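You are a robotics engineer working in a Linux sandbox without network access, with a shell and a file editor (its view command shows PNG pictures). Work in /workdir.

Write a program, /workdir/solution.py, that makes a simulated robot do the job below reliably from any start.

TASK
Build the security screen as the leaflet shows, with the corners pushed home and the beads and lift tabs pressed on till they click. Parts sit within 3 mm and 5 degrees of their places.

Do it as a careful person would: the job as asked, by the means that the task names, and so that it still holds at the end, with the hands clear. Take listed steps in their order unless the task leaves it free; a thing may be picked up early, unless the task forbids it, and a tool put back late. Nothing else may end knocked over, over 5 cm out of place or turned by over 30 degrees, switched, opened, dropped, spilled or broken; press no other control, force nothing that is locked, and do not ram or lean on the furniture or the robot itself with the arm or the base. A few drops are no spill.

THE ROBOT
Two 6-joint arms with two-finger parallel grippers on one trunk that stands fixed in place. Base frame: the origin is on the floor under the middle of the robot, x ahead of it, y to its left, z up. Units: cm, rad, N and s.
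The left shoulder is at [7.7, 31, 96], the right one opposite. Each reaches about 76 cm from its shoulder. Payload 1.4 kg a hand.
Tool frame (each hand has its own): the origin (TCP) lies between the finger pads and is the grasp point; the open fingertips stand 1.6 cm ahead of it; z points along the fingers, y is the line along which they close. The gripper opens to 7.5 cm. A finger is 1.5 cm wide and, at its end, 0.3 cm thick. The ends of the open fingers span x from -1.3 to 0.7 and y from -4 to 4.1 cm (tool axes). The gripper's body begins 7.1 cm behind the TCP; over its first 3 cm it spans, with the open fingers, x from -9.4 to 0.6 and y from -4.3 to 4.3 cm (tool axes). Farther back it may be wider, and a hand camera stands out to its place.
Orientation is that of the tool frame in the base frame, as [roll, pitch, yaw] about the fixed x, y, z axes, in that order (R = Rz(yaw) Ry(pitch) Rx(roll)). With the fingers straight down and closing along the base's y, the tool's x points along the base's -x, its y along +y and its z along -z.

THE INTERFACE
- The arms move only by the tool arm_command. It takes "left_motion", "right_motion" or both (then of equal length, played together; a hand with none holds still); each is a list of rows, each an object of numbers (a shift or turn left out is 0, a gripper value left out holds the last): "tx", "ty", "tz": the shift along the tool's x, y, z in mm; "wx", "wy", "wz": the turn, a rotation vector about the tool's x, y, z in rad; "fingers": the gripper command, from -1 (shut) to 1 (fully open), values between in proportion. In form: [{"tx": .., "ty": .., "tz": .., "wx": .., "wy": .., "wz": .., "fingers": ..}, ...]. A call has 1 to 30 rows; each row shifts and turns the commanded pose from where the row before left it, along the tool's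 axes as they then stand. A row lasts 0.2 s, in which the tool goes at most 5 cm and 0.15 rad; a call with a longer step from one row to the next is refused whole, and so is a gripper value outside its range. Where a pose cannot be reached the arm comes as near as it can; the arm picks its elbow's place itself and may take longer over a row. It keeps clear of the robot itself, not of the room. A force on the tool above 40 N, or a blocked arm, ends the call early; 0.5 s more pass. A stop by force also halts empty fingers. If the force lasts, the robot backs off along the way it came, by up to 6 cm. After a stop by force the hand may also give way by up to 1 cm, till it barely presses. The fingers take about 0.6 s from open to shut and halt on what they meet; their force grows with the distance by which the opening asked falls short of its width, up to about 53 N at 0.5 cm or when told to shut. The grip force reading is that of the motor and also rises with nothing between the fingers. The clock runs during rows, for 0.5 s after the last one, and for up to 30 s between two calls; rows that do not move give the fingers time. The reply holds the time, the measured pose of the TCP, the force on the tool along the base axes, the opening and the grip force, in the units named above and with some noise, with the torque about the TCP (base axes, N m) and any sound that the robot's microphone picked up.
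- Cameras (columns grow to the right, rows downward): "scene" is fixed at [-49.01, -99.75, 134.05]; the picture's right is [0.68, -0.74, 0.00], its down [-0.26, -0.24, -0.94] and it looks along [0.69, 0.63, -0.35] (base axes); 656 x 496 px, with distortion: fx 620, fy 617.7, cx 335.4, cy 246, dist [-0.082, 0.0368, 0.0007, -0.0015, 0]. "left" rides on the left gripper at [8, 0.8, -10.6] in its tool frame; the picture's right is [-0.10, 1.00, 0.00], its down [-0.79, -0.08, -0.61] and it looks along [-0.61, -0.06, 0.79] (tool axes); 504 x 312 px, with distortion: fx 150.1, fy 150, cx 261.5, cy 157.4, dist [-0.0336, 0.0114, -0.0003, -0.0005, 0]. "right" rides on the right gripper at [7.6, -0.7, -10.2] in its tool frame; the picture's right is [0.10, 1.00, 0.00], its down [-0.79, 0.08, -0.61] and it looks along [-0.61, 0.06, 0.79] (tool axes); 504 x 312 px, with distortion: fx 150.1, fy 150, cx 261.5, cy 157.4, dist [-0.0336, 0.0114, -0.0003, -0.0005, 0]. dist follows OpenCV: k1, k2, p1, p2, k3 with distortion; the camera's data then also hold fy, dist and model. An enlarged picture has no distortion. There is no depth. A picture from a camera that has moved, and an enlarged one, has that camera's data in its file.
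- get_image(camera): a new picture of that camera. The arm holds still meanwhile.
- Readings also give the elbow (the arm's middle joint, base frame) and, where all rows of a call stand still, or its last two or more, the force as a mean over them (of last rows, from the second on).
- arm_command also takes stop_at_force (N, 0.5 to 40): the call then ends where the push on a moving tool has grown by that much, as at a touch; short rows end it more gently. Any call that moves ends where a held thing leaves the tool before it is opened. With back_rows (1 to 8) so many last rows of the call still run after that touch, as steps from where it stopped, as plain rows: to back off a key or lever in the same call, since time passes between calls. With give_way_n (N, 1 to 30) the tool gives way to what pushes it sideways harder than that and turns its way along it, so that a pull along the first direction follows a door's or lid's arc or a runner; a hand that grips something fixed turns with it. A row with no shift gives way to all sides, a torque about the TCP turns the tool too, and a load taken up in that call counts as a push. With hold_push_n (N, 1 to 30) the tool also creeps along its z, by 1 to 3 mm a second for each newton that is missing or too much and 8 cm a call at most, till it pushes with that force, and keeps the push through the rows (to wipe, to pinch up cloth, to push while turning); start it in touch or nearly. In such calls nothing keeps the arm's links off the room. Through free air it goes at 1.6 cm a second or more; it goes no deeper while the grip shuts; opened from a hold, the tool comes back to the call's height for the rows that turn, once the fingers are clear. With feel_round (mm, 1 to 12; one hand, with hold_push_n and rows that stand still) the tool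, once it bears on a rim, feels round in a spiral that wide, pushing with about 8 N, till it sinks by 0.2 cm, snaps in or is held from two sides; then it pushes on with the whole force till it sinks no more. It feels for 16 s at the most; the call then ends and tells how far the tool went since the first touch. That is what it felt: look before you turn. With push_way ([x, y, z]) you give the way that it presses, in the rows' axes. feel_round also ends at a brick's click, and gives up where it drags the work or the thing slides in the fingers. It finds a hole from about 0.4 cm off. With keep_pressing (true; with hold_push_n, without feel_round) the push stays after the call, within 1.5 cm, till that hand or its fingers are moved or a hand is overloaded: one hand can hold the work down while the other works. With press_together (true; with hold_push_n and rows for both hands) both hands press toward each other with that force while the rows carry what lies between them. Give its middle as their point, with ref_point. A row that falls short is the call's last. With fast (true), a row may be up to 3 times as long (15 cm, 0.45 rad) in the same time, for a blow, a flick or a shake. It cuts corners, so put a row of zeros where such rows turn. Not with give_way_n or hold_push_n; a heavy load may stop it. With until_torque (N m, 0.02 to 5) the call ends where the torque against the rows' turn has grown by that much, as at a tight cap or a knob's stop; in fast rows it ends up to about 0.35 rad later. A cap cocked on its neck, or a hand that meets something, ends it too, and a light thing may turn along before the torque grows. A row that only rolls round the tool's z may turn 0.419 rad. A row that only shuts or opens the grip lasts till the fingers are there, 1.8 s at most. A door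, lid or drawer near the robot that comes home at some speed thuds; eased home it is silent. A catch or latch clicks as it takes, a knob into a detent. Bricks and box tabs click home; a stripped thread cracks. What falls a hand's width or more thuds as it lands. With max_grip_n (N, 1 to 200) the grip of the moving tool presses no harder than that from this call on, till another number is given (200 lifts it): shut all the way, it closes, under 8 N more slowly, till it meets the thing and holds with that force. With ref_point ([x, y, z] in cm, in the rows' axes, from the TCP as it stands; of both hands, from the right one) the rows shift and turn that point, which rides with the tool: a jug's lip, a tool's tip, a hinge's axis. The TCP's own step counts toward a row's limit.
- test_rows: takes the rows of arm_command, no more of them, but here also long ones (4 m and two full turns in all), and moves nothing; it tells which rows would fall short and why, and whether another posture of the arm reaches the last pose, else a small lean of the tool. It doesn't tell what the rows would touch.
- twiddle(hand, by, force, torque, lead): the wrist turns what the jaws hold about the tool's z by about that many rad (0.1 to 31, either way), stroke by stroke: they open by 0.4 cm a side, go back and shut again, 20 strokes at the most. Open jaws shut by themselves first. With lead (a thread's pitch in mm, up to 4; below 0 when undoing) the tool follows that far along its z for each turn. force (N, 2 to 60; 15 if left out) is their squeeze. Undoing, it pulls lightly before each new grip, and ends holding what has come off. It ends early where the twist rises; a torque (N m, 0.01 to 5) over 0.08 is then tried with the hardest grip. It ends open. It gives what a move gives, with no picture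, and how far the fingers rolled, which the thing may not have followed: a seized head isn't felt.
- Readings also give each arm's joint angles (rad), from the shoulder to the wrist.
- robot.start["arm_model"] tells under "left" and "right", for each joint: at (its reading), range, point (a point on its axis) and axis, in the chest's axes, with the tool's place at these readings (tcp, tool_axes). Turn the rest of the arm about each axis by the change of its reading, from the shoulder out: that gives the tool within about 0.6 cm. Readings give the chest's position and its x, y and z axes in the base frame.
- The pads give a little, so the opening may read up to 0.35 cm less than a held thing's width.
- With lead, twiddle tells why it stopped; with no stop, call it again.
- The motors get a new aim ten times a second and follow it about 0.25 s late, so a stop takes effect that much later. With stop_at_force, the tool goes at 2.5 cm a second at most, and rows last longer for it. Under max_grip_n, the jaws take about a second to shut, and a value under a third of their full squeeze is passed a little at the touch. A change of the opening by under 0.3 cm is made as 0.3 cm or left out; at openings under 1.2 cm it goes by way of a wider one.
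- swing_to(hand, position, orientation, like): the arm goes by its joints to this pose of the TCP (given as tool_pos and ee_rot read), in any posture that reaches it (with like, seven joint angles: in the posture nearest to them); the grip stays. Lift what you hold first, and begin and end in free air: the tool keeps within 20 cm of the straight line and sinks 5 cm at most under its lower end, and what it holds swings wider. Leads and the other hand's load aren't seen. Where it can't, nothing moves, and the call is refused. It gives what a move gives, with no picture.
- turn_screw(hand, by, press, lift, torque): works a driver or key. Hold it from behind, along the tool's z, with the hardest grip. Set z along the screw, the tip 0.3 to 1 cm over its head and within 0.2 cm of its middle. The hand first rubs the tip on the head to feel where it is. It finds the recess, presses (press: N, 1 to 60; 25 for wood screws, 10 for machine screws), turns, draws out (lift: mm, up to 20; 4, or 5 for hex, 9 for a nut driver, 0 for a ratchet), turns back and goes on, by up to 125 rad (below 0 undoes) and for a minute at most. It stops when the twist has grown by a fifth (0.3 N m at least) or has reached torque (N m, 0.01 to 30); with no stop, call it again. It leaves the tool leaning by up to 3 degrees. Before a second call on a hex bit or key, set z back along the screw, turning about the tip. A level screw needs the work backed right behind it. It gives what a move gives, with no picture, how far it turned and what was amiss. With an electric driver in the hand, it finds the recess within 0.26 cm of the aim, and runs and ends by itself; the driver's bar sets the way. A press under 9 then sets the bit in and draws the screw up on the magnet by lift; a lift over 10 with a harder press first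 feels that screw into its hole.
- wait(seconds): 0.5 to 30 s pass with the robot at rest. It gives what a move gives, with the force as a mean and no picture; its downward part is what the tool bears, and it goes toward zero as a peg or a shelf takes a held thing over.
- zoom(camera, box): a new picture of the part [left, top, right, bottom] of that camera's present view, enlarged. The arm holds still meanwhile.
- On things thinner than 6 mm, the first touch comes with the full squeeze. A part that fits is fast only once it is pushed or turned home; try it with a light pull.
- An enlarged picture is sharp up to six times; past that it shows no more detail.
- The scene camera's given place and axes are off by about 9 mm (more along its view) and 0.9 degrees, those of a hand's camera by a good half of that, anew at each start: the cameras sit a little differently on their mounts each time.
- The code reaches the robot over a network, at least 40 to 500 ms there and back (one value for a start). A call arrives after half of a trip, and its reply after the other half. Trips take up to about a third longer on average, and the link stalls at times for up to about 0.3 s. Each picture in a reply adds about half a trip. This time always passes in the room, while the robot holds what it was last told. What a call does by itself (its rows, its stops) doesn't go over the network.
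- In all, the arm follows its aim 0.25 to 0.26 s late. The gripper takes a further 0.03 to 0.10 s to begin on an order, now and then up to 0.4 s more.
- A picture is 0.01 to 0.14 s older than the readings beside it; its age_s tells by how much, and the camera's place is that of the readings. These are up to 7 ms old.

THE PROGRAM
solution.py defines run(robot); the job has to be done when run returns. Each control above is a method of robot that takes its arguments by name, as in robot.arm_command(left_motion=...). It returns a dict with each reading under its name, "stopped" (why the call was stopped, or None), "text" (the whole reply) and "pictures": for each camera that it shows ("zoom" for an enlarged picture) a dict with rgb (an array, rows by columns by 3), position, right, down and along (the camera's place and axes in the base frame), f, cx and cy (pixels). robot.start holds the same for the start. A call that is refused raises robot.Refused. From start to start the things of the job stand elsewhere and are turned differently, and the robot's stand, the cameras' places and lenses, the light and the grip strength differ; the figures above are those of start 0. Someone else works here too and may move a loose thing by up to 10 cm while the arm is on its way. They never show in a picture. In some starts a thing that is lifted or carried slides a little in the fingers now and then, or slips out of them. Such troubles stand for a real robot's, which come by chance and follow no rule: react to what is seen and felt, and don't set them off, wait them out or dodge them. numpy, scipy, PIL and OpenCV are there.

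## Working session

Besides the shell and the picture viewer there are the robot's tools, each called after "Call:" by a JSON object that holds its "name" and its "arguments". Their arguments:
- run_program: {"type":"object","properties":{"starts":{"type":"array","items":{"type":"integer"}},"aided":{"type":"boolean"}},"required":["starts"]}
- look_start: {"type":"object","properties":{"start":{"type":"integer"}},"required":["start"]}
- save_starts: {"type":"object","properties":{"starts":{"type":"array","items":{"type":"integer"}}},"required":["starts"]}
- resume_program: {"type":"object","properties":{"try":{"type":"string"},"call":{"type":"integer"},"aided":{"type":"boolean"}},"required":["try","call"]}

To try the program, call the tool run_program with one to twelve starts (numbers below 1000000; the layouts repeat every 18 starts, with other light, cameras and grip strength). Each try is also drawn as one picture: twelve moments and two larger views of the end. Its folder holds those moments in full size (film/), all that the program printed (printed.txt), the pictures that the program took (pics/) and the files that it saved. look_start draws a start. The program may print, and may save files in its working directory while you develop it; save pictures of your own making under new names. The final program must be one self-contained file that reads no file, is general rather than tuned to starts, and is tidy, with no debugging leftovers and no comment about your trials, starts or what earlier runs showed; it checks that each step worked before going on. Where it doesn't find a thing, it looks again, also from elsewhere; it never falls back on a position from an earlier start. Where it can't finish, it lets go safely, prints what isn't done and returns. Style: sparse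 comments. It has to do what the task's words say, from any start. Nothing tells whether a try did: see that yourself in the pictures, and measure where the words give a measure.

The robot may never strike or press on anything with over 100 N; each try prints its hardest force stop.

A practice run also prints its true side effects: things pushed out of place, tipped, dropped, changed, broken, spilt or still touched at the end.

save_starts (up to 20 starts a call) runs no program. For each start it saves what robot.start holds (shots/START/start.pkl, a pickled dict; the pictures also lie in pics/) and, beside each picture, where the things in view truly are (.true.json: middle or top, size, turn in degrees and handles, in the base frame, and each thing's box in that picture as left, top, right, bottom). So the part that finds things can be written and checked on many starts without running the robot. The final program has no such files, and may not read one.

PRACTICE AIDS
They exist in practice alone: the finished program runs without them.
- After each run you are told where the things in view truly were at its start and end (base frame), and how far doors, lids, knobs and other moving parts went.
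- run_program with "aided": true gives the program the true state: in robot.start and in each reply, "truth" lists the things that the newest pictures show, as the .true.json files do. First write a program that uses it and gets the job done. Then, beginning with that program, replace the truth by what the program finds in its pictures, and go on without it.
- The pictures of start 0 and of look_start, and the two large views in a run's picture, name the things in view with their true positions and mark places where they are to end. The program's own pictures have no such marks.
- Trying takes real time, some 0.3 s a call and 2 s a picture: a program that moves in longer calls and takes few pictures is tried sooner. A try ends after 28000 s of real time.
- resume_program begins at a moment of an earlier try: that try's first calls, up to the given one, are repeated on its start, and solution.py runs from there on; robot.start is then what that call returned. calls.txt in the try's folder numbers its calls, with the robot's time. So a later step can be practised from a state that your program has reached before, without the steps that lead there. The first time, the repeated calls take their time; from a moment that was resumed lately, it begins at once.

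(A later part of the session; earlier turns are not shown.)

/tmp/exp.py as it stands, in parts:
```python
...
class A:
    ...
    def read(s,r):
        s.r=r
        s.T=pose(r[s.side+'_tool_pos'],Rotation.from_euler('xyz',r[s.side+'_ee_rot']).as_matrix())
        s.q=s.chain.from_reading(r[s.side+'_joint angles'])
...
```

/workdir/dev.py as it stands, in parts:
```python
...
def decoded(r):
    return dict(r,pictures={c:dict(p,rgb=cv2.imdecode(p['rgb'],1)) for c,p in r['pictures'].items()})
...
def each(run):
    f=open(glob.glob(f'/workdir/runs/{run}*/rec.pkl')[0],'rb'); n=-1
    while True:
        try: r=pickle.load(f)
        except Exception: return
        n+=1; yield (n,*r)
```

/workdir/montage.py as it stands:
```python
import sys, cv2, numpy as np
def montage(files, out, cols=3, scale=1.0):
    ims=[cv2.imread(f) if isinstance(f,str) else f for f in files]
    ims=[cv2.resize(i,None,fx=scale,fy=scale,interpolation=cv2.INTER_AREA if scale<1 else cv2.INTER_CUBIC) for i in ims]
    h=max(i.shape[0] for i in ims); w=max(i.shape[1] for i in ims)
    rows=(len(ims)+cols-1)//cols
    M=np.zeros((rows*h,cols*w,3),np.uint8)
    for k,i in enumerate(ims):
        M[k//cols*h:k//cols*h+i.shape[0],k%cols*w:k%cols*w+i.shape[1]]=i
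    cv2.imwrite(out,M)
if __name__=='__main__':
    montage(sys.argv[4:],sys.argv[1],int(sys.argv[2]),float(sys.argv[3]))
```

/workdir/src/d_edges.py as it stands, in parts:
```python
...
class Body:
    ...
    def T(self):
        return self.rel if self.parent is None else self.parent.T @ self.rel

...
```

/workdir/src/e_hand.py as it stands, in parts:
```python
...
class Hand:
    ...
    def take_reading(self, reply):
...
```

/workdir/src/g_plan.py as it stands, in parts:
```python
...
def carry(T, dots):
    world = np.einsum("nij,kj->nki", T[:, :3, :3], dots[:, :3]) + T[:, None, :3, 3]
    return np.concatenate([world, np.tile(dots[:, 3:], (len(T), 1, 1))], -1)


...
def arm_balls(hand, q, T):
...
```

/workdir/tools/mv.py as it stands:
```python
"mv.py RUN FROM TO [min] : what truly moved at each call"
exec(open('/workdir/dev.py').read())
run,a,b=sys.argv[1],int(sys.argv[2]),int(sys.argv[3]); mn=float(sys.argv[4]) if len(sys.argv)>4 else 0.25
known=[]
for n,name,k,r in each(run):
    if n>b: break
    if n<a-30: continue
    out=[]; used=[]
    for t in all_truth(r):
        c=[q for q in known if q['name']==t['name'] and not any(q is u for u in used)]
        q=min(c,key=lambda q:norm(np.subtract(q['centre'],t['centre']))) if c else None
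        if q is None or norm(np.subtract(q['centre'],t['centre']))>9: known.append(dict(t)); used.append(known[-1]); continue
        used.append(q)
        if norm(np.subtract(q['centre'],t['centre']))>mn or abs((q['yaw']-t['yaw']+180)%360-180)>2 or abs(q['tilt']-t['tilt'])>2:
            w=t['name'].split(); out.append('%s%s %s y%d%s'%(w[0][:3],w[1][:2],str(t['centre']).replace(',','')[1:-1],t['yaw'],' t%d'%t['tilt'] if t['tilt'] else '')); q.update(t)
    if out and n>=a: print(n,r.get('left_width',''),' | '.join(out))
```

```bash
cd /workdir && tools/lg 032_start109 1655 1720 '.' 200 | head -80
```

```text
[1658 1560] fit left [-0.16 0.14 0.11 0.19 -0.01 0.01]
[1658 1560] agree black bead 0.76 29
[1661 1563] settle [-0.03 0.06 -0.15 -0.02 0.18 0.25] push [-0.3 -0.21 -0.27]
[1666 1568] settle [0.23 0.11 0.08 -0.11 0.06 0.07] push [0.59 0.15 -0.22]
[1669 1570] fit left [-0.06 -0.14 0.02 0.02 0.03 0.06] black bead [-0.02 -0.14 0.02 0.02 0.03 0.32]
[1676 1576] fit left [0.11 -0.12 -0.08 -0.22 -0.17 0.02] short rail [0.05 0.28 0. -0. -0. -0.06] corner [0.04 0.24 0. -0. -0. 0.07] corner [0.03 0.29 0. -0. -0. 0.04] top rail [0.06 0.24 0. -0. 0. 0.0
[1676 1576] agree black bead 0.83 20
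[1676 1576] hover top bead [0,-1.60,2.10] 0.30
[1679 1580] settle [0.08 -0.09 0.2 -0.11 -0.34 0.11] push [0.13 0.47 1.73]
[1682 1580] fit left [-0.01 0.02 -0.02 0.2 0.05 0. ] short rail [0.15 -0.08 0. -0. -0. 0.3 ] corner [-0.15 0.11 0. 0. 0. 0.53] corner [0.14 -0.11 0. -0. -0. 0.44] top rail [-0.03 0.13 0. -0. 0. 0.56] 
[1682 1580] hover top bead [0,0,1.90] 0.20
[1683 1582] settle [-0.05 0.05 -0.02 0.13 0.29 -0.16] push [0.39 0.25 1.63]
[1687 1583] fit left [0.03 -0.05 -0.01 -0.01 0.06 -0.01] short rail [-0.09 0.06 0. -0. 0. -0.26] corner [-0.09 0.13 0. -0. 0. -0.36] corner [0.02 0.13 0. -0. -0. -0.26] mesh [-0.03 0.09 0. 0. 0. -0.23
[1687 1583] hover top bead [0,0,1.50] 0.15
[1688 1585] settle [0.05 -0.03 0.11 0.08 -0.14 0.09] push [0.35 0.17 1.55]
[1691 1585] fit left [-0.01 0. -0.01 0.04 0.09 -0.02]
[1692 1587] settle [-0.03 0.05 -0.02 0.06 -0.32 -0.11] push [-0.11 0.35 1.78]
[1697 1592] settle [0.04 0.02 -0.11 0.05 0.03 -0.24] push [0.18 -0.67 -2.73]
[1703 1596] settle [-0.08 -0.01 -0.01 -0.07 0.03 -0.07] push [0.43 -0.01 -1.88]
[1705 1599] touch left [49.21 36.48 75.75]
[1708 1601] fit left [0.04 0.02 0.04 -0.08 -0.06 0.07]
[1711 1604] settle [0.04 0.02 0.6 -0.19 -0.18 0.04] push [1.5 -0.57 -6.54]
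[1712 1605] press 3.0 off [0.07 -0.08 0.88 -0.1 -0.27 -0.01] push [0.19 0.22 -5.16] w 0.25
[1713 1606] press 8.0 off [0.05 0.04 0.85 -0.11 -0.14 0.1 ] push [0.24 0.27 -9.81] w 0.25
[1714 1607] press 12.0 off [0.09 0.03 0.94 -0.16 -0.04 0.1 ] push [0.37 0.34 -13.73] w 0.25
[1715 1608] press 16.0 off [0.11 -0.03 0.98 -0.07 -0.56 0.05] push [0.06 0.37 -17.13] w 0.25
[1716 1609] press 20.0 off [0.09 0.04 1.01 -0.18 -0.31 0.11] push [0.03 0.44 -20.88] w 0.25
[1717 1610] press 24.0 off [-0.07 -0.18 0.94 -0.26 0.07 0.01] push [-0.06 0.63 -24.15] w 0.25
[1718 1611] press 28.0 off [-0.17 -0.17 0.63 -0.34 0.53 0.12] push [-0.18 0.98 -26.61] w 0.25
[1719 1613] press 0.5 off [-0.06 -0.17 0.86 -0.51 0.19 0.15] push [-0.03 0.04 -1.22] w 0.25
[1720 1614] take_out top bead
```

```bash
cd /workdir && cat tools/tr.py | head -40; python3 tools/tr.py 032_start109 1664 1677 'black bead' 'top rail' 2>&1 | head -30; d=$(ls -d */032_start109 032_start109 2>/dev/null | head -1); echo $d; sed -n '1668,1678p' $d/calls.txt | cut -c1-400
```

```text
exec(open('/workdir/dev.py').read())
run,a,b,key=sys.argv[1],int(sys.argv[2]),int(sys.argv[3]),sys.argv[4].split(',')
last=None
for n,name,k,r in each(run):
    if n>b: break
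    if n<a: continue
    th=[t for t in all_truth(r) if any(x in t['name'] for x in key)]
    s=' | '.join('%s %s y%s t%s'%(t['name'][:9],t['centre'],t['yaw'],t['tilt']) for t in th)
    if s and s!=last: print(n,name[:4],r.get('left_width'),s); last=s
runs/032_start109
1668 1569.7 s arm_command
1669 1569.8 s zoom
1670 1571.4 s arm_command
1671 1572.7 s arm_command
1672 1573.8 s wait
1673 1574.9 s wait
1674 1576.2 s wait
1675 1576.3 s zoom
1676 1576.5 s zoom
1677 1578.1 s arm_command
1678 1578.9 s arm_command
```

```bash
cd /workdir && cat src/f_world.py
```

```text
# ---------------------------------------------------------------- what is known about the bench

def resting(body, T, level=TOP):
    """The pose in which a body let go at T comes to lie at that level."""
    axis = np.argmax(abs(T[2, :3]))
    up = T[:3, axis] * np.sign(T[2, axis])
    R = rot(unit(np.cross(up, UP)) * np.arccos(min(up[2], 1))) @ T[:3, :3]
    position = apply(T, body.shape.middle) - R @ body.shape.middle
    return pose((*position[:2], level - (body.shape.points @ R[2]).min()), R)


class World:
    """One Gaussian estimate of both arms' errors and of every body's pose, corrected by each picture."""

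    def __init__(self, robot):
        self.robot = robot
        self.hands = self.left, self.right = Hand(robot, "left"), Hand(robot, "right")
        size = len(ARM_SPREAD)
        self.left.slot, self.right.slot = slice(0, size), slice(size, 2 * size)
        # In the middle posture the joints' offsets turn the tool, but don't shift it.
        spread = np.diag(ARM_SPREAD)
        spread[BASE, OFFSET] = -self.left.chain.jacobian(MID_POSTURE)[:3] * ARM_SPREAD[OFFSET]
        self.cov = np.kron(np.eye(2), spread @ spread.T)
        self.bodies = []
        self.pictures = []
        self.leads = []

    def other(self, hand):
        return self.right if hand is self.left else self.left

    def named(self, *names):
        return [b for b in self.bodies if b.name in names]

    def add(self, body):
        taken = {b.slot.start for b in self.bodies}
        start = next(index for index in itertools.count(self.right.slot.stop, 6) if index not in taken)
        body.slot = slice(start, start + 6)
        self.cov = np.pad(self.cov, (0, max(0, start + 6 - len(self.cov))))
        self.place(body, body.T)
        self.bodies.append(body)
        return body

    def spot(self, hand, bodies, shift, turn):
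        """Adds bodies that were placed by way of that hand's camera, and so share its errors."""
        for body in bodies:
            self.add(body)
        ray = bodies[0].T[:3, 3] - hand.camera[:3, 3]
        twist, link = np.diag([0, 0, 0, 0, 0, 1.0]), np.eye(len(self.cov))
        twist[:3] = (np.eye(3) - np.outer(ray, UP) / ray[2]) @ np.c_[np.eye(3), np.cross(np.eye(3), bodies[0].T[:3, 3]).T]
        twist = twist @ hand.sensitivity()[1]
        for body in bodies:
            link[body.slot, hand.slot] = np.kron(np.eye(2), body.T[:3, :3].T) @ twist
        self.cov = link @ self.cov @ link.T
        self.doubt(bodies, shift, turn)

    def forget(self, body):
        self.bodies.remove(body)
        self.leads.append((body.paint, body.middle))

    def doubt(self, bodies, shift, turn, lying=True):
        """Allows for the bodies having moved as one. Lying bodies can only slide and spin."""
        spread = np.diag([shift, shift, 0, 0, 0, turn] if lying else [shift] * 3 + [turn] * 3)
        centre = bodies[0].parent.T[:3, 3] if bodies[0].parent else np.mean([b.middle for b in bodies], axis=0)
        effect = np.zeros((len(self.cov), 6))
        for body in bodies:
            lever = np.eye(6)
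            lever[:3, 3:] = np.cross(np.eye(3), body.T[:3, 3] - centre).T
            effect[body.slot] = np.kron(np.eye(2), body.T[:3, :3].T) @ lever @ spread
        self.cov += effect @ effect.T

    def loosen(self, bodies, shift, turn):
        """Allows for loosely joined bodies having moved, together and each for itself."""
        for some in [bodies] + [[body] for body in bodies]:
            self.doubt(some, shift, turn)

    def tie(self, bodies, measure, wanted, spread):
        """Takes in that a measure of those bodies' poses has the wanted values, within that spread."""
        value = measure()
        J = np.zeros((len(value), len(self.cov)))
        for body in bodies:
            kept = body.rel
            for index, step in enumerate(1e-4 * np.eye(6), body.slot.start):
                body.rel = kept @ nudged(np.eye(4), step)
                J[:, index] = (measure() - value) / 1e-4
            body.rel = kept
        gain = self.cov @ J.T @ np.linalg.inv(J @ self.cov @ J.T + np.diag(spread) ** 2)
        self.cov -= gain @ J @ self.cov
        self.correct(self.state(), gain @ (wanted - value))

    def state(self):
        return [h.error.copy() for h in self.hands], [b.rel for b in self.bodies]

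    def correct(self, state, step):
        for hand, error in zip(self.hands, state[0]):
            hand.error = error + step[hand.slot]
            hand.update()
        for body, place in zip(self.bodies, state[1]):
            body.rel = place @ nudged(np.eye(4), step[body.slot])

    def saved(self):
        return self.bodies[:], self.state(), self.cov.copy()

    def restore(self, saved):
        self.bodies, self.cov = saved[0][:], saved[2].copy()
        self.correct(saved[1], np.zeros(len(self.cov)))

    def place(self, body, T, parent=None):
        body.rel, body.parent = T if parent is None else inv(parent.T) @ T, parent
        self.cov[body.slot], self.cov[:, body.slot] = 0, 0

    def hold(self, hand, body):
        hand.held = body
        for member in body.group:
            self.place(member, member.T, hand)
        self.loosen(body.group, 0.09, 0.015)

    def let_go(self, hand, level=TOP):
        body, hand.held = hand.held, None
        for member in body.group:
            self.place(member, resting(member, member.T, level))
        self.loosen(body.group, 0.15, 0.02)
        body.riders = []

    def screens(self, hand):
        other = self.other(hand)
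        return hand.covers + other.covers + [hand.palm, other.palm, other.boom]

    def shoot(self, hand, points=None, most=3.6):
        """A picture from the hand's camera, enlarged to show those points."""
        lens = self.robot.start["pictures"][hand.side]
        size = np.array(lens["rgb"].shape[1::-1], float)
        low, high = np.zeros(2), size
        if points is not None:
            local = apply(inv(hand.camera), points)
            xy = local[:, :2] / np.maximum(local[:, 2:], 1)
            square = np.minimum((xy ** 2).sum(1, keepdims=True), 3)
            bent = xy * (1 + lens["dist"][0] * square + lens["dist"][1] * square ** 2)
            pixels = np.clip(bent * lens["f"] + [lens["cx"], lens["cy"]], 0, size)
            span = size * np.clip(((np.ptp(pixels, axis=0) + 24) / size).max(), 1 / most, 1)
            low = np.clip((pixels.min(0) + pixels.max(0) - span) / 2, 0, size - span)
            high = low + span
        return self.zoom(hand, np.r_[low, high])

    def zoom(self, hand, corners):
        reply = self.robot.zoom(camera=hand.side, box=[int(round(v)) for v in corners])
        return Picture(reply["pictures"]["zoom"])

    def look(self, hand, *subjects, wide=True):
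        hand.calm()
        self.pictures = [self.shoot(hand, points) for points in [None] * wide + list(subjects)]
        if self.bodies:
            self.fit(hand, self.pictures)

    def age(self):
        """The arms' unexplained slack fades as they move."""
        for hand in self.hands:
            keep = np.exp(-norm(hand.q - hand.looked_from) / 0.5)
            index = np.arange(len(self.cov))[hand.slot][SLACK]
            self.cov[index] *= keep
            self.cov[:, index] *= keep
            self.cov[index, index] += (1.02 - keep ** 2) * ARM_SPREAD[SLACK] ** 2
            hand.error[SLACK] *= keep
            hand.looked_from = hand.q
            hand.update()

    def jacobian(self, hand, matches, sensitivity):
        J = np.zeros((len(matches.point), len(self.cov)))
        J[:, hand.slot] = -matches.twist_gain(ORIGIN) @ sensitivity[hand][1]
        for index in np.unique(matches.owner):
            body, rows = matches.bodies[index], matches.owner == index
            body = body.parent if body.fast else body
            if body.slot:
                J[rows, body.slot] = matches.twist_gain(body.T)[rows] @ np.kron(np.eye(2), body.T[:3, :3])
            if body.parent:
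                J[rows, body.parent.slot] += matches.twist_gain(ORIGIN)[rows] @ sensitivity[body.parent][0]
        return J

    def fit(self, hand, pictures, bodies=None, screens=None):
        self.age()
        bodies = self.bodies if bodies is None else bodies
        screens = self.screens(hand) if screens is None else screens
        state = self.state()
        sensitivity = {h: h.sensitivity() for h in self.hands if h is hand or h.held}
        step, identity = np.zeros(len(self.cov)), np.eye(len(self.cov))
        for stage in ((1.3, 1.0, 0.8, 0.6), (0.45, 0.33, 0.25, 0.18), (0.12, 0.06, 0, 0)):
            found = []
            for picture in pictures:
                matches = Matches(picture, hand.camera, bodies, screens).project(hand.camera)
                J = self.jacobian(hand, matches, sensitivity)
                spread = np.clip(np.sqrt(np.abs((J @ self.cov * J).sum(1))), 2, 25)
                found.append((matches.search(int(min(2.2 * stage[0] * spread.max(initial=0), 45)) + 4), J, spread))
            for share in stage:
                H, g = np.zeros_like(self.cov), np.zeros(len(self.cov))
                for matches, J, spread in found:
                    blur = np.maximum(matches.project(hand.camera).floor, share * spread)
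                    off, support = matches.residuals(blur)
                    weight = support * matches.weight / blur ** 2 * (2 if share else 1)
                    H += J.T @ (J * weight[:, None])
                    g += J.T @ (weight * off)
                step = self.cov @ np.linalg.solve(identity + H @ self.cov, g + H @ step)
                self.correct(state, step)
        cov = np.linalg.solve(identity + self.cov @ H, self.cov)
        self.cov = (cov + cov.T) / 2

    def agreement(self, hand, pictures, bodies):
        """How far (0 to 1) the pictures bear out the bodies' edges in the worst direction, how much edge they
        should show, and the weight of the evidence."""
        screens = [b for b in self.bodies if b not in bodies] + self.screens(hand)
        seen, borne, amount, evidence = np.zeros((3, 3)), np.zeros((3, 3)), 0.0, 0.0
        centre = pose(np.mean([b.middle for b in bodies], axis=0))
        size = max(norm(b.points - centre[:3, 3]).max() for b in bodies)
        for picture in pictures:
            matches = Matches(picture, hand.camera, bodies, screens).search(5).project(hand.camera)
            support = matches.residuals(matches.floor)[1]
            J = matches.twist_gain(centre)[:, [0, 1, 5]] / norm(matches.gain)[:, None] * [1, 1, 2 / size]
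            weight = matches.weight * (matches.outline | (support > 0.5))
            seen += J.T @ (J * weight[:, None])
            borne += J.T @ (J * (weight * support)[:, None])
            amount += weight.sum()
            evidence += matches.weight @ (support - 0.15 - 0.25 * matches.outline)
        mean = np.trace(borne) / (np.trace(seen) + 1e-6)
        worst = np.linalg.eigvals(np.linalg.solve(seen + 0.5 * np.eye(3), borne + 0.5 * mean * np.eye(3))).real.min()
        return worst, amount, evidence

    def strays(self, hand):
        """The bodies of which the last wide picture shows little where it should show their outline."""
        matches = Matches(self.pictures[0], hand.camera, self.bodies, self.screens(hand) + [ROBOT])
        support = matches.search(5).project(hand.camera).residuals(np.hypot(matches.floor, 0.2 * norm(matches.gain)))[1]
        weight = matches.weight * matches.outline * (unit(hand.camera[:3, 3] - matches.world)[:, 2] > 0.55)
        shown, due = (np.bincount(matches.owner, weight * share, len(self.bodies)) for share in (support, 1))
        return [body for body, some, most in zip(self.bodies, shown, due) if some < 0.35 * most - 0.6]

    def refit(self, hand, bodies, spread, lying):
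        """Fits the last pictures again with more freedom for those bodies, and keeps the better result."""
        saved, before = self.saved(), self.agreement(hand, self.pictures, bodies)[2]
        self.doubt(bodies, spread, spread / 6, lying)
        self.fit(hand, self.pictures)
        if self.agreement(hand, self.pictures, bodies)[2] < before:
            self.restore(saved)

    def calibrate_camera(self, hand):
        """Finds the camera's place on the hand from the outline of the fingers."""
        for width, most in ((3.0, 1.0), (3.0, 2.0), (5.0, 3.6), (OPEN, 3.6)):
            if abs(hand.width - width) > 0.3:
                hand.set_width(width)
            fingers = [Body("finger", cover.rel, FINGERS[s], hand) for s, cover in zip((-1, 1), hand.covers)]
            cuff = Body("cuff", np.eye(4), Shape(box((-10, 1), (-8, 8), (-9, -3.2), False)), hand)
            self.pictures = [self.shoot(hand, apply(hand.T, [(0, 0, 0)]), most)]
            self.fit(hand, self.pictures, fingers, [cuff])
```

```bash
cd /workdir && python3 tools/mv.py 032_start109 1666 1677 | head -30; python3 tools/tr.py 032_start109 1650 1690 'black,top,plain' | cut -c1-250 | head; cat dev.py | head -60
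```

```text
1670 1.02 loncl 55.5 34.6 75.3 y-84 t6
1671 1.02 stubo 30.1 35.9 74.9 y-91 | plato 48.4 36.7 74.7 y92 | secme 39.5 36.3 74.4 y91 | shosc 39.0 23.7 74.7 y2 | shosc 39.1 48.7 74.7 y-177 | scrco 31.2 24.6 74.7 y1 | scrco 47.6 25.2 74.7 y92 | scrco 31.3 47.2 74.7 y-89 | scrco 47.0 47.9 74.7 y-178 | shocl 39.2 47.7 75.1 y3 | shocl 39.0 24.7 75.1 y-178 | loncl 31.1 35.9 75.1 y-91 | loncl 47.7 35.6 76.0 y-89 t2
1672 1.02 loncl 47.7 35.6 76.0 y-88 t5
1673 1.02 loncl 51.2 36.2 78.0 y-88 t1
1677 1.02 loncl 51.3 36.6 77.0 y-88 t1
1650 zoom None plain top [50.3, 36.1, 74.7] y92.0 t0
1671 arm_ 1.02 plain top [48.4, 36.7, 74.7] y92.0 t0
1672 wait 1.02 plain top [48.5, 36.7, 74.7] y91.0 t0
import glob,os
os.environ['OPENBLAS_NUM_THREADS']='1'
import cv2; cv2.setNumThreads(1)
OFFLINE=True
for _f in sorted(glob.glob('/workdir/src/*.py'))+['/workdir/harness.py']: exec(compile(open(_f).read(),_f,'exec'))
import json,sys,pickle,time
from montage import montage
def truth_things(s):
    th={}
    for c in ['scene','left','right']:
        for t in json.load(open(f'/workdir/shots/{s}/pics/000_{c}.true.json'))['things']: th[(t['name'],tuple(t['centre']))]=t
    return list(th.values())
class Fake:
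    def __init__(s,n): s.start=pickle.load(open(f'/workdir/shots/{n}/start.pkl','rb'))
def records(run):
    f=open(glob.glob(f'/workdir/runs/{run}*/rec.pkl')[0],'rb'); out=[]
    while True:
        try: out.append(pickle.load(f))
        except Exception: return out
def decoded(r):
    return dict(r,pictures={c:dict(p,rgb=cv2.imdecode(p['rgb'],1)) for c,p in r['pictures'].items()})
COL={WHITE:(230,230,230),GREY:(140,140,140),BLACK:(20,20,20),BROWN:(30,70,140),BLUE:(220,90,30),WOOD:(70,150,200),MESH:(60,60,60),PAPER:(150,190,200),UNKNOWN:(200,100,200)}
def topview(bodies,k=6,hands=(),label=''):
    im=np.full((int(75*k),int(140*k),3),(85,120,80),np.uint8)
    px=lambda p:(np.c_[70-p[:,1],85-p[:,0]]*k).astype(np.int32)
    for v in range(10,90,10): cv2.line(im,*map(tuple,px(np.array([[v,-70],[v,70]])).tolist()),(100,135,95)); cv2.putText(im,str(v),(0,int((85-v)*k)),0,0.35,(255,255,255))
    for v in range(-60,70,10): cv2.line(im,*map(tuple,px(np.array([[10,v],[85,v]])).tolist()),(100,135,95)); cv2.putText(im,str(v),(int((70-v)*k),10),0,0.35,(255,255,255))
    for b in sorted(bodies,key=lambda b:b.points[:,2].max()):
        for s in b.shape.solids:
            h=cv2.convexHull(px(apply(b.T,s.points))); cv2.fillPoly(im,[h],COL[b.paint]); cv2.polylines(im,[h],True,(0,0,0))
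    for h in hands:
        for b in arm_balls(h,h.true_q[None],h.T[None])[0]: cv2.circle(im,tuple(px(b[None])[0].tolist()),int(b[3]*k),(0,200,255))
    cv2.putText(im,label,(30,30),0,0.6,(255,255,255))
    return im
def each(run):
    f=open(glob.glob(f'/workdir/runs/{run}*/rec.pkl')[0],'rb'); n=-1
    while True:
        try: r=pickle.load(f)
        except Exception: return
        n+=1; yield (n,*r)
```

```bash
cd /workdir && grep -n "^HOVER\|^CLEAR" src/*.py; cat > /tmp/a.py <<'E'
exec(open('/workdir/dev.py').read())
run,a,b=sys.argv[1],int(sys.argv[2]),int(sys.argv[3])
for n,name,k,r in each(run):
    if n>b: break
    if n<a or name=='zoom': continue
    m=k.get('left_motion') or []
    print(n,name[:4],r['time_s'],r['left_tool_pos'],r['left_joint angles'],r['left_ft_force'],r['left_width'],len(m),np.round([sum(x.get(q,0) for x in m) for q in ('tx','ty','tz')],1), r['text'][:0])
E
python3 /tmp/a.py 032_start109 1654 1679; python3 - <<'E'
exec(open('/workdir/dev.py').read())
for n,name,k,r in each('032_start109'):
    if n in (1670,1671): print(r['text'][:900])
    if n>1671: break
E
```

```text
src/h_grips.py:12:HOVER = 3.5
src/h_grips.py:13:CLEAR = 0.2
1654 arm_ 1557.4 [57.67, 32.23, 79.97] [-0.124, 1.265, 0.0, 0.543, 1.37, 1.585, 1.58] [9.1, 1.8, -0.5] 2.48 11 [ -82.  -160.3  226.6] 
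1655 wait 1558.5 [57.9, 32.18, 80.04] [-0.122, 1.264, 0.0, 0.541, 1.363, 1.585, 1.58] [6.9, 1.7, 1.5] 2.48 0 [0 0 0] 
1656 wait 1559.7 [57.89, 32.17, 80.04] [-0.122, 1.264, 0.0, 0.541, 1.363, 1.585, 1.58] [6.8, 1.7, 0.7] 2.48 0 [0 0 0] 
1659 arm_ 1561.3 [58.4, 32.04, 78.66] [-0.12, 1.337, 0.0, 0.452, 1.382, 1.58, 1.581] [-2.0, -0.9, 0.7] 2.48 2 [ 3.1 -4.8 18.1] 
1660 arm_ 1562.2 [58.11, 31.98, 77.89] [-0.119, 1.292, 0.0, 0.571, 1.306, 1.581, 1.581] [5.2, 1.0, 0.3] 2.48 1 [-0.6  2.1 -0.8] 
1661 arm_ 1563.0 [58.05, 32.07, 78.05] [-0.122, 1.319, 0.0, 0.511, 1.349, 1.578, 1.587] [4.9, 0.7, 0.3] 2.48 1 [-1.9  2.3  2.5] 
1662 arm_ 1564.2 [58.01, 31.99, 76.0] [-0.12, 1.34, 0.0, 0.546, 1.295, 1.578, 1.58] [-12.2, -0.8, 1.9] 2.48 3 [ 2.3 -0.8 19.7] 
1663 arm_ 1565.0 [58.09, 32.11, 76.23] [-0.122, 1.328, 0.0, 0.565, 1.283, 1.58, 1.583] [-13.3, -2.1, 0.7] 2.48 1 [-0.8 -3.1 -8. ] 
1664 arm_ 1565.9 [58.04, 31.92, 76.19] [-0.119, 1.316, 0.0, 0.592, 1.269, 1.58, 1.583] [1.6, 1.3, -0.9] 2.48 1 [0.6 0.2 0.5] 
1665 arm_ 1566.9 [58.01, 31.89, 76.06] [-0.119, 1.319, 0.0, 0.588, 1.269, 1.578, 1.583] [-13.2, -0.8, 1.3] 2.48 1 [-2.4  1.8  4.5] 
1666 arm_ 1567.7 [58.33, 32.13, 76.29] [-0.122, 1.367, 0.0, 0.485, 1.328, 1.578, 1.581] [7.6, 0.8, 0.0] 2.48 1 [-0.9 -0.7 -1. ] 
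1667 arm_ 1568.8 [58.18, 32.12, 76.09] [-0.122, 1.372, 0.0, 0.482, 1.333, 1.578, 1.581] [4.7, 0.9, 0.1] 1.02 1 [0. 0. 0.] 
1668 arm_ 1569.7 [58.18, 32.12, 76.1] [-0.122, 1.372, 0.0, 0.482, 1.333, 1.578, 1.581] [5.3, 1.0, -0.4] 1.02 1 [0. 0. 0.] 
1670 arm_ 1571.4 [55.56, 31.68, 76.43] [-0.12, 1.452, 0.0, 0.318, 1.539, 1.578, 1.58] [4.2, 1.0, -3.6] 1.02 4 [ 0.8 23.1 -6.4] 
1671 arm_ 1572.7 [52.37, 33.57, 79.79] [-0.168, 0.915, 0.0, 1.23, 0.993, 1.58, 1.45] [-0.3, -1.1, 0.1] 1.02 3 [-20.2  46.6 -20.6] 
1672 wait 1573.8 [51.09, 33.37, 79.46] [-0.169, 0.911, 0.0, 1.251, 1.021, 1.578, 1.452] [-4.7, -2.5, -1.3] 1.02 0 [0 0 0] 
1673 wait 1574.9 [51.33, 33.39, 79.38] [-0.169, 0.92, 0.0, 1.239, 1.021, 1.578, 1.452] [-7.7, -2.0, -0.6] 1.02 0 [0 0 0] 
1674 wait 1576.2 [51.34, 33.4, 79.38] [-0.169, 0.92, 0.0, 1.239, 1.021, 1.578, 1.452] [-7.7, -2.2, -0.8] 1.02 0 [0 0 0] 
1677 arm_ 1578.1 [51.4, 33.85, 78.42] [-0.175, 0.96, 0.0, 1.203, 1.037, 1.587, 1.449] [0.8, -0.9, 0.4] 1.02 3 [-3.1  1.  11.9] 
1678 arm_ 1578.9 [50.69, 33.68, 78.26] [-0.175, 0.941, 0.0, 1.248, 1.019, 1.587, 1.443] [-4.1, -1.5, -0.7] 1.02 1 [ 3.2  2.1 -6.3] 
1679 arm_ 1579.7 [51.25, 33.62, 78.83] [-0.173, 0.932, 0.0, 1.239, 1.016, 1.583, 1.452] [-2.7, -0.3, -1.4] 1.02 1 [-0.2 -5.9 -5.2] 
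time_s: 1571.4
left_tool_pos: [55.56, 31.68, 76.43]
left_ee_rot: [2.973, 0.009, -1.443]
left_ft_force: [4.2, 1.0, -3.6]
left_torque: [-0.07, 0.05, 0.01]
left_width: 1.02
left_grasp_force: 52.9
left_joint angles: [-0.12, 1.452, 0.0, 0.318, 1.539, 1.578, 1.58]
left_elbow: [34.01, 33.4, 99.09]
right_tool_pos: [16.41, -52.49, 100.9]
right_ee_rot: [3.119, 0.262, 1.929]
right_ft_force: [0.5, -0.7, 1.1]
right_torque: [0.02, -0.01, 0.01]
right_width: 7.5
right_grasp_force: 0.0
right_joint angles: [-1.152, -0.162, 0.0, 1.847, 1.194, 1.564, 0.059]
right_elbow: [5.09, -27.9, 122.1]
left joints allow a turn about the tool's z of: [0.0, -0.349]
chest position: [0.0, -0.02, 95.98]
chest axes: [[1.0, 0.0, 0.0], [0.0, 1.0, 0.0], [0.0, 0.0, 1.0]]
time_s: 1572.7
left_tool_pos: [52.37, 33.57, 79.79]
left_ee_rot: [-3.138, 0.009, -1.524]
left_ft_force: [-0.3, -1.1, 0.1]
left_torque: [0.15, 0.03, 0.06]
left_width: 1.02
left_grasp_force: 52.9
left_joint angles: [-0.168, 0.915, 0.0, 1.23, 0.993, 1.58, 1.45]
left_elbow: [28.6, 33.8, 112.1]
right_tool_pos: [16.42, -52.49, 100.9]
right_ee_rot: [3.119, 0.262, 1.929]
right_ft_force: [0.4, 0.2, 0.5]
right_torque: [-0.02, -0.03, -0.01]
right_width: 7.5
right_grasp_force: 0.1
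right_joint angles: [-1.152, -0.162, 0.0, 1.847, 1.194, 1.564, 0.059]
right_elbow: [5.09, -27.9, 122.1]
left joints allow a turn about the tool's z of: [3.665, -0.524]
chest position: [0.0, -0.02, 95.98]
chest axes: [[1.0, 0.0, 0.0], [0.0, 1.0, 0.0], [0.0, 0.0, 1.0]]
```

```bash
cd /workdir && cat src/b_kin.py; cat src/h_grips.py
```

```text
# ---------------------------------------------------------------- kinematics

class Chain:
    """Closed-form kinematics. Joints: base yaw, three pitches, wrist swing, tool roll."""

    def __init__(self, model, chest):
        R, t, points, axes = np.eye(3), np.zeros(3), [], []
        used = [i for i, axis in enumerate(model["axis"]) if norm(np.array(axis)) > 0.5]
        for i in used:
            axis, point = unit(model["axis"][i]), np.array(model["point"][i])
            points.append(R @ point + t + chest)
            axes.append(R @ axis)
            back = rot(-model["at"][i] * axis)
            t, R = t + R @ (point - back @ point), R @ back
        tool_axes = R @ np.array(model["tool_axes"]).T
        self.base = np.r_[points[0][:2], points[1][2]]
        self.shoulder = points[1][0] - points[0][0]
        self.upper = points[2][2] - points[1][2]
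        fore = points[3] - points[2]
        self.fore, self.crook = np.hypot(fore[0], fore[2]), np.arctan2(fore[0], fore[2])
        self.neck = points[4][2] - points[3][2]
        self.wrist = tool_axes.T @ (points[3] + self.neck * UP - (R @ model["tcp"] + t + chest))
        self.sign = np.sign([axes[0][2], axes[1][1], axes[2][1], axes[3][1], axes[4][0], axes[5] @ tool_axes[:, 2]])
        self.zero = np.array([0, 0, 0, 0, np.arctan2(-tool_axes[1, 2], tool_axes[2, 2]), 0])
        self.used = used
        ends = np.array(model["range"])[used] * self.sign[:, None] + self.zero[:, None]
        self.low, self.high = ends.min(1), ends.max(1)
        self.low[2] = 0.1 - self.crook

    def from_reading(self, angles):
        return np.array(angles)[self.used] * self.sign + self.zero

    def frames(self, q):
        """Points on the six joint axes, the axes, and the tool's pose."""
        out, side = np.array([np.cos(q[0]), np.sin(q[0]), 0]), np.array([-np.sin(q[0]), np.cos(q[0]), 0])
        points = [self.base, self.base + self.shoulder * out]
        pitch = q[1] + q[2] + q[3]
        for length, angle in ((self.upper, q[1]), (self.fore, q[1] + q[2] + self.crook), (self.neck, pitch)):
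            points.append(points[-1] + length * (np.sin(angle) * out + np.cos(angle) * UP))
        neck = rot(q[0] * UP) @ rot((0, pitch, 0))
        R = neck @ rot((q[4], 0, 0)) @ rot(q[5] * UP)
        axes = np.array([UP, side, side, side, neck[:, 0], R[:, 2]])
        return np.array(points + points[-1:]), axes, pose(points[-1] - R @ self.wrist, R)

    def forward(self, q):
        return self.frames(q)[2]

    def jacobian(self, q):
        points, axes, T = self.frames(q)
        return np.vstack([np.cross(axes, T[:3, 3] - points).T, axes.T])

    def inverse(self, T):
        """Joint angles for one pose or a stack of poses, and the angle left to the nearest limit."""
        R = T[..., :3, :3]
        w = T[..., :3, 3] + R @ self.wrist - self.base
        yaw = np.arctan2(w[..., 1], w[..., 0])
        c, s = np.cos(yaw)[..., None], np.sin(yaw)[..., None]
        out, side, up = c * R[..., 0, :] + s * R[..., 1, :], c * R[..., 1, :] - s * R[..., 0, :], R[..., 2, :]
        swing = -np.arcsin(np.clip(side[..., 2], -1, 1))
        pitch = np.arctan2(out[..., 2], up[..., 2]) % (2 * PI)
        roll = np.arctan2(side[..., 0], side[..., 1])
        r = np.hypot(w[..., 0], w[..., 1]) - self.shoulder - self.neck * np.sin(pitch)
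        z = w[..., 2] - self.neck * np.cos(pitch)
        cosine = (r * r + z * z - self.upper ** 2 - self.fore ** 2) / (2 * self.upper * self.fore)
        bend = np.arccos(np.clip(cosine, -1, 1))
        lift = np.arctan2(r, z) - np.arctan2(self.fore * np.sin(bend), self.upper + self.fore * np.cos(bend))
        elbow = bend - self.crook
        q = np.stack([yaw, lift, elbow, pitch - lift - elbow, swing, roll], -1)
        room = np.minimum(q - self.low, self.high - q).min(-1)
        return q, room - np.maximum(cosine - 1, 0)



# ---------------------------------------------------------------- grips

X_AXIS, Y_AXIS = np.eye(3)[:2]
RAILS = ("studded rail", "top rail", "short rail")
BEADS = ("short bead", "black bead", "brown bead")
LOOSE = RAILS + BEADS + ("corner", "tab")
FIXTURES = ("fence", "stand", "leaflet")
TILTS = np.array([-25, -15, -7, 0, 7, 14, 21, 28, 35, 41]) * DEG
HOOKS = [(0, tilt) for tilt in TILTS[3:9]] + list(itertools.product((-1, 1), np.array([32, 40, 47, 53]) * DEG))
HOVER = 3.5
CLEAR = 0.2


class Grip:
    """A tool pose, relative to a body, at which the jaws close on it."""

    def __init__(self, rel, width, cost):
        self.rel, self.width, self.cost = rel, width, cost
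        self.opening = width + (1.4 if width > 0.5 else 1.0)


def tips_at(point, rotation, height):
    """The tool pose that has the fingertips round that point, their lowest corner at that height."""
    ends = np.array([(x, y, TIP) for x in (-0.57, 0.57) for y in (-0.27, 0.27)]) @ rotation.T
    position = point - rotation @ (0, 0, TIP - 0.4)
    position[2] = TOP + height - ends[:, 2].min()
    return pose(position, rotation)


def grips_at(body, middle, axis, width, height, cost=0.0, tilts=TILTS):
    """Grips that close along an axis of a lying body."""
    across, back = body.T[:3, :3] @ axis, inv(body.T)
    headings = np.arctan2(across[1], across[0]) + np.array([-PI / 2, PI / 2])
    return [Grip(back @ tips_at(apply(body.T, middle), facing(heading, tilt), height), width, cost + 2 * tilt ** 2)
            for heading in headings for tilt in tilts]


def corner_grips(corner, axis):
    """Between the end of the tang along that axis and the face behind it."""
    return grips_at(corner, 1.7 * axis, axis, 5.4, 0.2)


def rail_grips(rail, place, cost=0.0):
    return [grip for height, extra in ((LEDGE + 0.17, 0), (0.65, 1.5))
            for grip in grips_at(rail, (place, 0, 0), Y_AXIS, TUBE, height, cost + extra)]


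def all_grips(body):
    if body.name == "corner":
        return (corner_grips(body, X_AXIS) + grips_at(body, (3.3, 0, 0), Y_AXIS, 1.56, 0.2, 3)
                + corner_grips(body, Y_AXIS) + grips_at(body, (0, 3.3, 0), X_AXIS, 1.56, 0.2, 3))
    if body.name == "tab":
        axis, width, heights = (Y_AXIS, 1.6, (1.0, 1.5)) if abs(body.T[2, 0]) > 0.9 else (X_AXIS, 2.8, (0.2, 0.4))
        return [g for z in (0.6, 0.8) for height in heights for g in grips_at(body, (0, 0, z), axis, width, height, height)]
    grips = []
    for place in (body.shape.points[:, 0].max() - 1.3) * np.array([0, -0.3, 0.3, -0.65, 0.65, -1, 1]):
        cost = 0.04 * place ** 2
        grips += rail_grips(body, place, cost) if body.name in RAILS else grips_at(body, (place, 0, 0), Y_AXIS, 1.1, 0.25, cost)
    return grips
```

```bash
cd /workdir && cat tools/stop.py; python3 tools/stop.py 032_start105 032_start113 | cut -c1-420 | head -30; grep -l "would meet the other" runs/*/log.txt | head
```

```text
exec(open('/workdir/dev.py').read())
for run in sys.argv[1:]:
    for n,name,k,r in each(run):
        if r.get('stopped') or 'out of reach' in r.get('text',''):
            s=[x for x in k if 'motion' in x][0][:-7]
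            print(run,n,s,len(k[s+'_motion']),r['stopped'],[l for l in r['text'].split('\n') if 'reach' in l or 'sound' in l][:2],r[s+'_tool_pos'],r[s+'_joint angles'],r[s+'_width'])
032_start105 1010 left 20 None ['left hand out of reach, approached as far as the arm can: row 18 (row 18: the arm would meet the other arm; short by 0.4 cm and 0.017 rad)'] [45.48, 1.81, 81.78] [0.623, 0.991, 0.0, 0.984, 1.075, 1.374, -0.916] 2.52
032_start105 1040 left 18 None ['left hand out of reach, approached as far as the arm can: row 17 (row 17: the arm would meet the other arm; short by 0.8 cm and 0.052 rad)'] [45.35, 1.44, 80.69] [0.63, 1.028, 0.0, 0.96, 1.08, 1.367, -0.935] 2.52
032_start105 1073 left 18 None ['left hand out of reach, approached as far as the arm can: row 17 (row 17: the arm would meet the other arm; short by 0.9 cm and 0.052 rad)'] [45.44, 1.5, 80.96] [0.628, 1.023, 0.0, 0.96, 1.082, 1.368, -0.932] 2.52
032_start105 1105 left 20 None ['left hand out of reach, approached as far as the arm can: row 19 (row 19: the arm would meet the other arm; short by 1.7 cm and 0.087 rad)'] [45.83, 1.38, 81.63] [0.625, 1.012, 0.0, 0.949, 1.084, 1.368, -0.939] 2.5
032_start105 1135 left 18 None ['left hand out of reach, approached as far as the arm can: row 17 (row 17: the arm would meet the other arm; short by 1.1 cm and 0.052 rad)'] [45.24, 1.68, 80.92] [0.627, 1.012, 0.0, 0.979, 1.073, 1.372, -0.918] 2.52
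032_start105 1166 left 18 None ['left hand out of reach, approached as far as the arm can: row 17 (row 17: the arm would meet the other arm; short by 1.1 cm and 0.052 rad)'] [45.24, 1.63, 81.01] [0.628, 1.025, 0.0, 0.955, 1.096, 1.37, -0.923] 2.52
032_start105 1194 left 18 None ['left hand out of reach, approached as far as the arm can: row 17 (row 17: the arm would meet the other arm; short by 0.6 cm and 0.035 rad)'] [45.61, 1.38, 80.68] [0.628, 1.035, 0.0, 0.944, 1.084, 1.368, -0.944] 2.48
032_start105 1225 left 20 None ['left hand out of reach, approached as far as the arm can: row 18 (row 18: the arm would meet the other arm; short by 0.3 cm and 0.017 rad)'] [45.47, 1.76, 81.43] [0.623, 0.995, 0.0, 0.991, 1.065, 1.368, -0.927] 2.54
032_start113 550 left 16 stopped in row 10 (left hand): the held thing left the tool; the commanded pose is now the measured one [] [47.8, 25.58, 79.48] [0.14, 0.77, 0.0, 1.496, 0.757, 1.538, -0.473] 0.0
032_start113 915 left 16 None ['left hand out of reach, approached as far as the arm can: row 13 (row 13: the arm would meet the other arm; short by 1.0 cm and 0.105 rad)'] [41.43, 38.58, 89.1] [-0.171, 0.518, 0.0, 1.525, 1.061, 1.627, -0.34] 7.46
runs/009_start4/log.txt
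runs/025_start40/log.txt
runs/031_start93/log.txt
runs/032_start105/log.txt
runs/032_start113/log.txt
```

```bash
cd /workdir && cat > /tmp/b.py <<'E'
exec(open('/workdir/dev.py').read())
class F: pass
for run in sys.argv[1:]:
    hands=None
    for n,name,k,r in each(run):
        if hands is None:
            f=F(); f.start=decoded(r) if isinstance(r['pictures']['left']['rgb'],np.ndarray) and r['pictures']['left']['rgb'].ndim<3 else r
            hands=[Hand(f,s) for s in ('left','right')]
        if 'would meet the other' in r.get('text',''):
            B=[]
            for h in hands:
                h.take_reading(r)
                tips = np.array([(x, s * h.width / 2, z, rr) for s in (-1, 1) for x, z, rr in ((0, 0, 1.8), (-2, -4, 3.5))])
                B.append(np.vstack([arm_balls(h,h.true_q[None],h.T[None])[0],carry(h.T[None], tips)[0]]))
            D=cdist(B[0][:,:3],B[1][:,:3])-B[0][:,3:]-B[1][:,3]
            i,j=np.unravel_index(D.argmin(),D.shape)
            print(run,n,round(D.min(),1),i,j,np.round(B[0][i],1),np.round(B[1][j],1),r['left_tool_pos'],r['right_tool_pos'],r['right_joint angles'])
E
python3 /tmp/b.py 032_start105 032_start113 031_start93 025_start40
```

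```text
032_start105 1010 5.9 5 13 [ 29.6  13.  109.7   4.8] [ 22.7   4.4 115.6   1.9] [45.48, 1.81, 81.78] [23.66, -0.24, 104.57] [1.052, 0.014, 0.0, 1.583, 1.047, 1.613, 0.031]
032_start105 1040 5.9 6 32 [ 33.9   9.7 107.9   4.8] [ 26.6  -2.4 109.1   3.5] [45.35, 1.44, 80.69] [23.67, -0.22, 104.57] [1.052, 0.014, 0.0, 1.583, 1.047, 1.614, 0.031]
032_start105 1073 5.9 6 32 [ 33.9   9.7 108.    4.8] [ 26.6  -2.4 109.1   3.5] [45.44, 1.5, 80.96] [23.67, -0.19, 104.56] [1.052, 0.014, 0.0, 1.581, 1.047, 1.614, 0.031]
032_start105 1105 6.0 6 32 [ 33.9   9.9 108.5   4.8] [ 26.6  -2.4 109.1   3.5] [45.83, 1.38, 81.63] [23.68, -0.19, 104.56] [1.052, 0.016, 0.0, 1.581, 1.047, 1.614, 0.033]
032_start105 1135 5.9 6 32 [ 33.8   9.9 108.2   4.8] [ 26.6  -2.4 109.1   3.5] [45.24, 1.68, 80.92] [23.72, -0.16, 104.59] [1.052, 0.016, 0.0, 1.58, 1.047, 1.614, 0.031]
032_start105 1166 5.9 6 32 [ 33.9   9.7 108.    4.8] [ 26.7  -2.4 109.1   3.5] [45.24, 1.63, 81.01] [23.74, -0.15, 104.61] [1.052, 0.016, 0.0, 1.58, 1.047, 1.614, 0.033]
032_start105 1194 5.8 6 32 [ 34.1   9.6 107.8   4.8] [ 26.7  -2.3 109.1   3.5] [45.61, 1.38, 80.68] [23.75, -0.13, 104.61] [1.052, 0.017, 0.0, 1.578, 1.047, 1.614, 0.031]
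032_start105 1225 5.9 5 13 [ 29.7  13.  109.5   4.8] [ 22.7   4.5 115.7   1.9] [45.47, 1.76, 81.43] [23.73, -0.11, 104.61] [1.052, 0.017, 0.0, 1.578, 1.047, 1.614, 0.031]
032_start113 915 4.5 3 34 [ 17.6  32.  113.2   4.8] [ 23.6  20.8 114.3   3.5] [41.43, 38.58, 89.1] [27.56, 20.78, 110.08] [1.166, 0.721, 0.0, 0.51, 1.087, 1.58, 0.073]
031_start93 686 5.3 5 34 [ 35.   30.  107.9   4.8] [ 32.3  16.8 106.2   3.5] [52.37, 36.5, 75.98] [34.68, 14.11, 101.67] [1.045, 0.691, 0.0, 0.815, 1.065, 1.857, 0.496]
025_start40 879 4.6 6 34 [ 29.8  21.1 110.5   4.8] [ 24.3   9.6 108.1   3.5] [38.51, 17.13, 76.05] [27.95, 8.82, 103.63] [1.042, 0.182, 0.0, 1.531, 0.7, 1.552, 0.075]
025_start40 904 4.5 6 34 [ 29.8  21.1 110.5   4.8] [ 24.2   9.8 108.1   3.5] [38.42, 17.11, 76.04] [27.79, 9.1, 103.69] [1.047, 0.185, 0.0, 1.524, 0.7, 1.55, 0.075]
```

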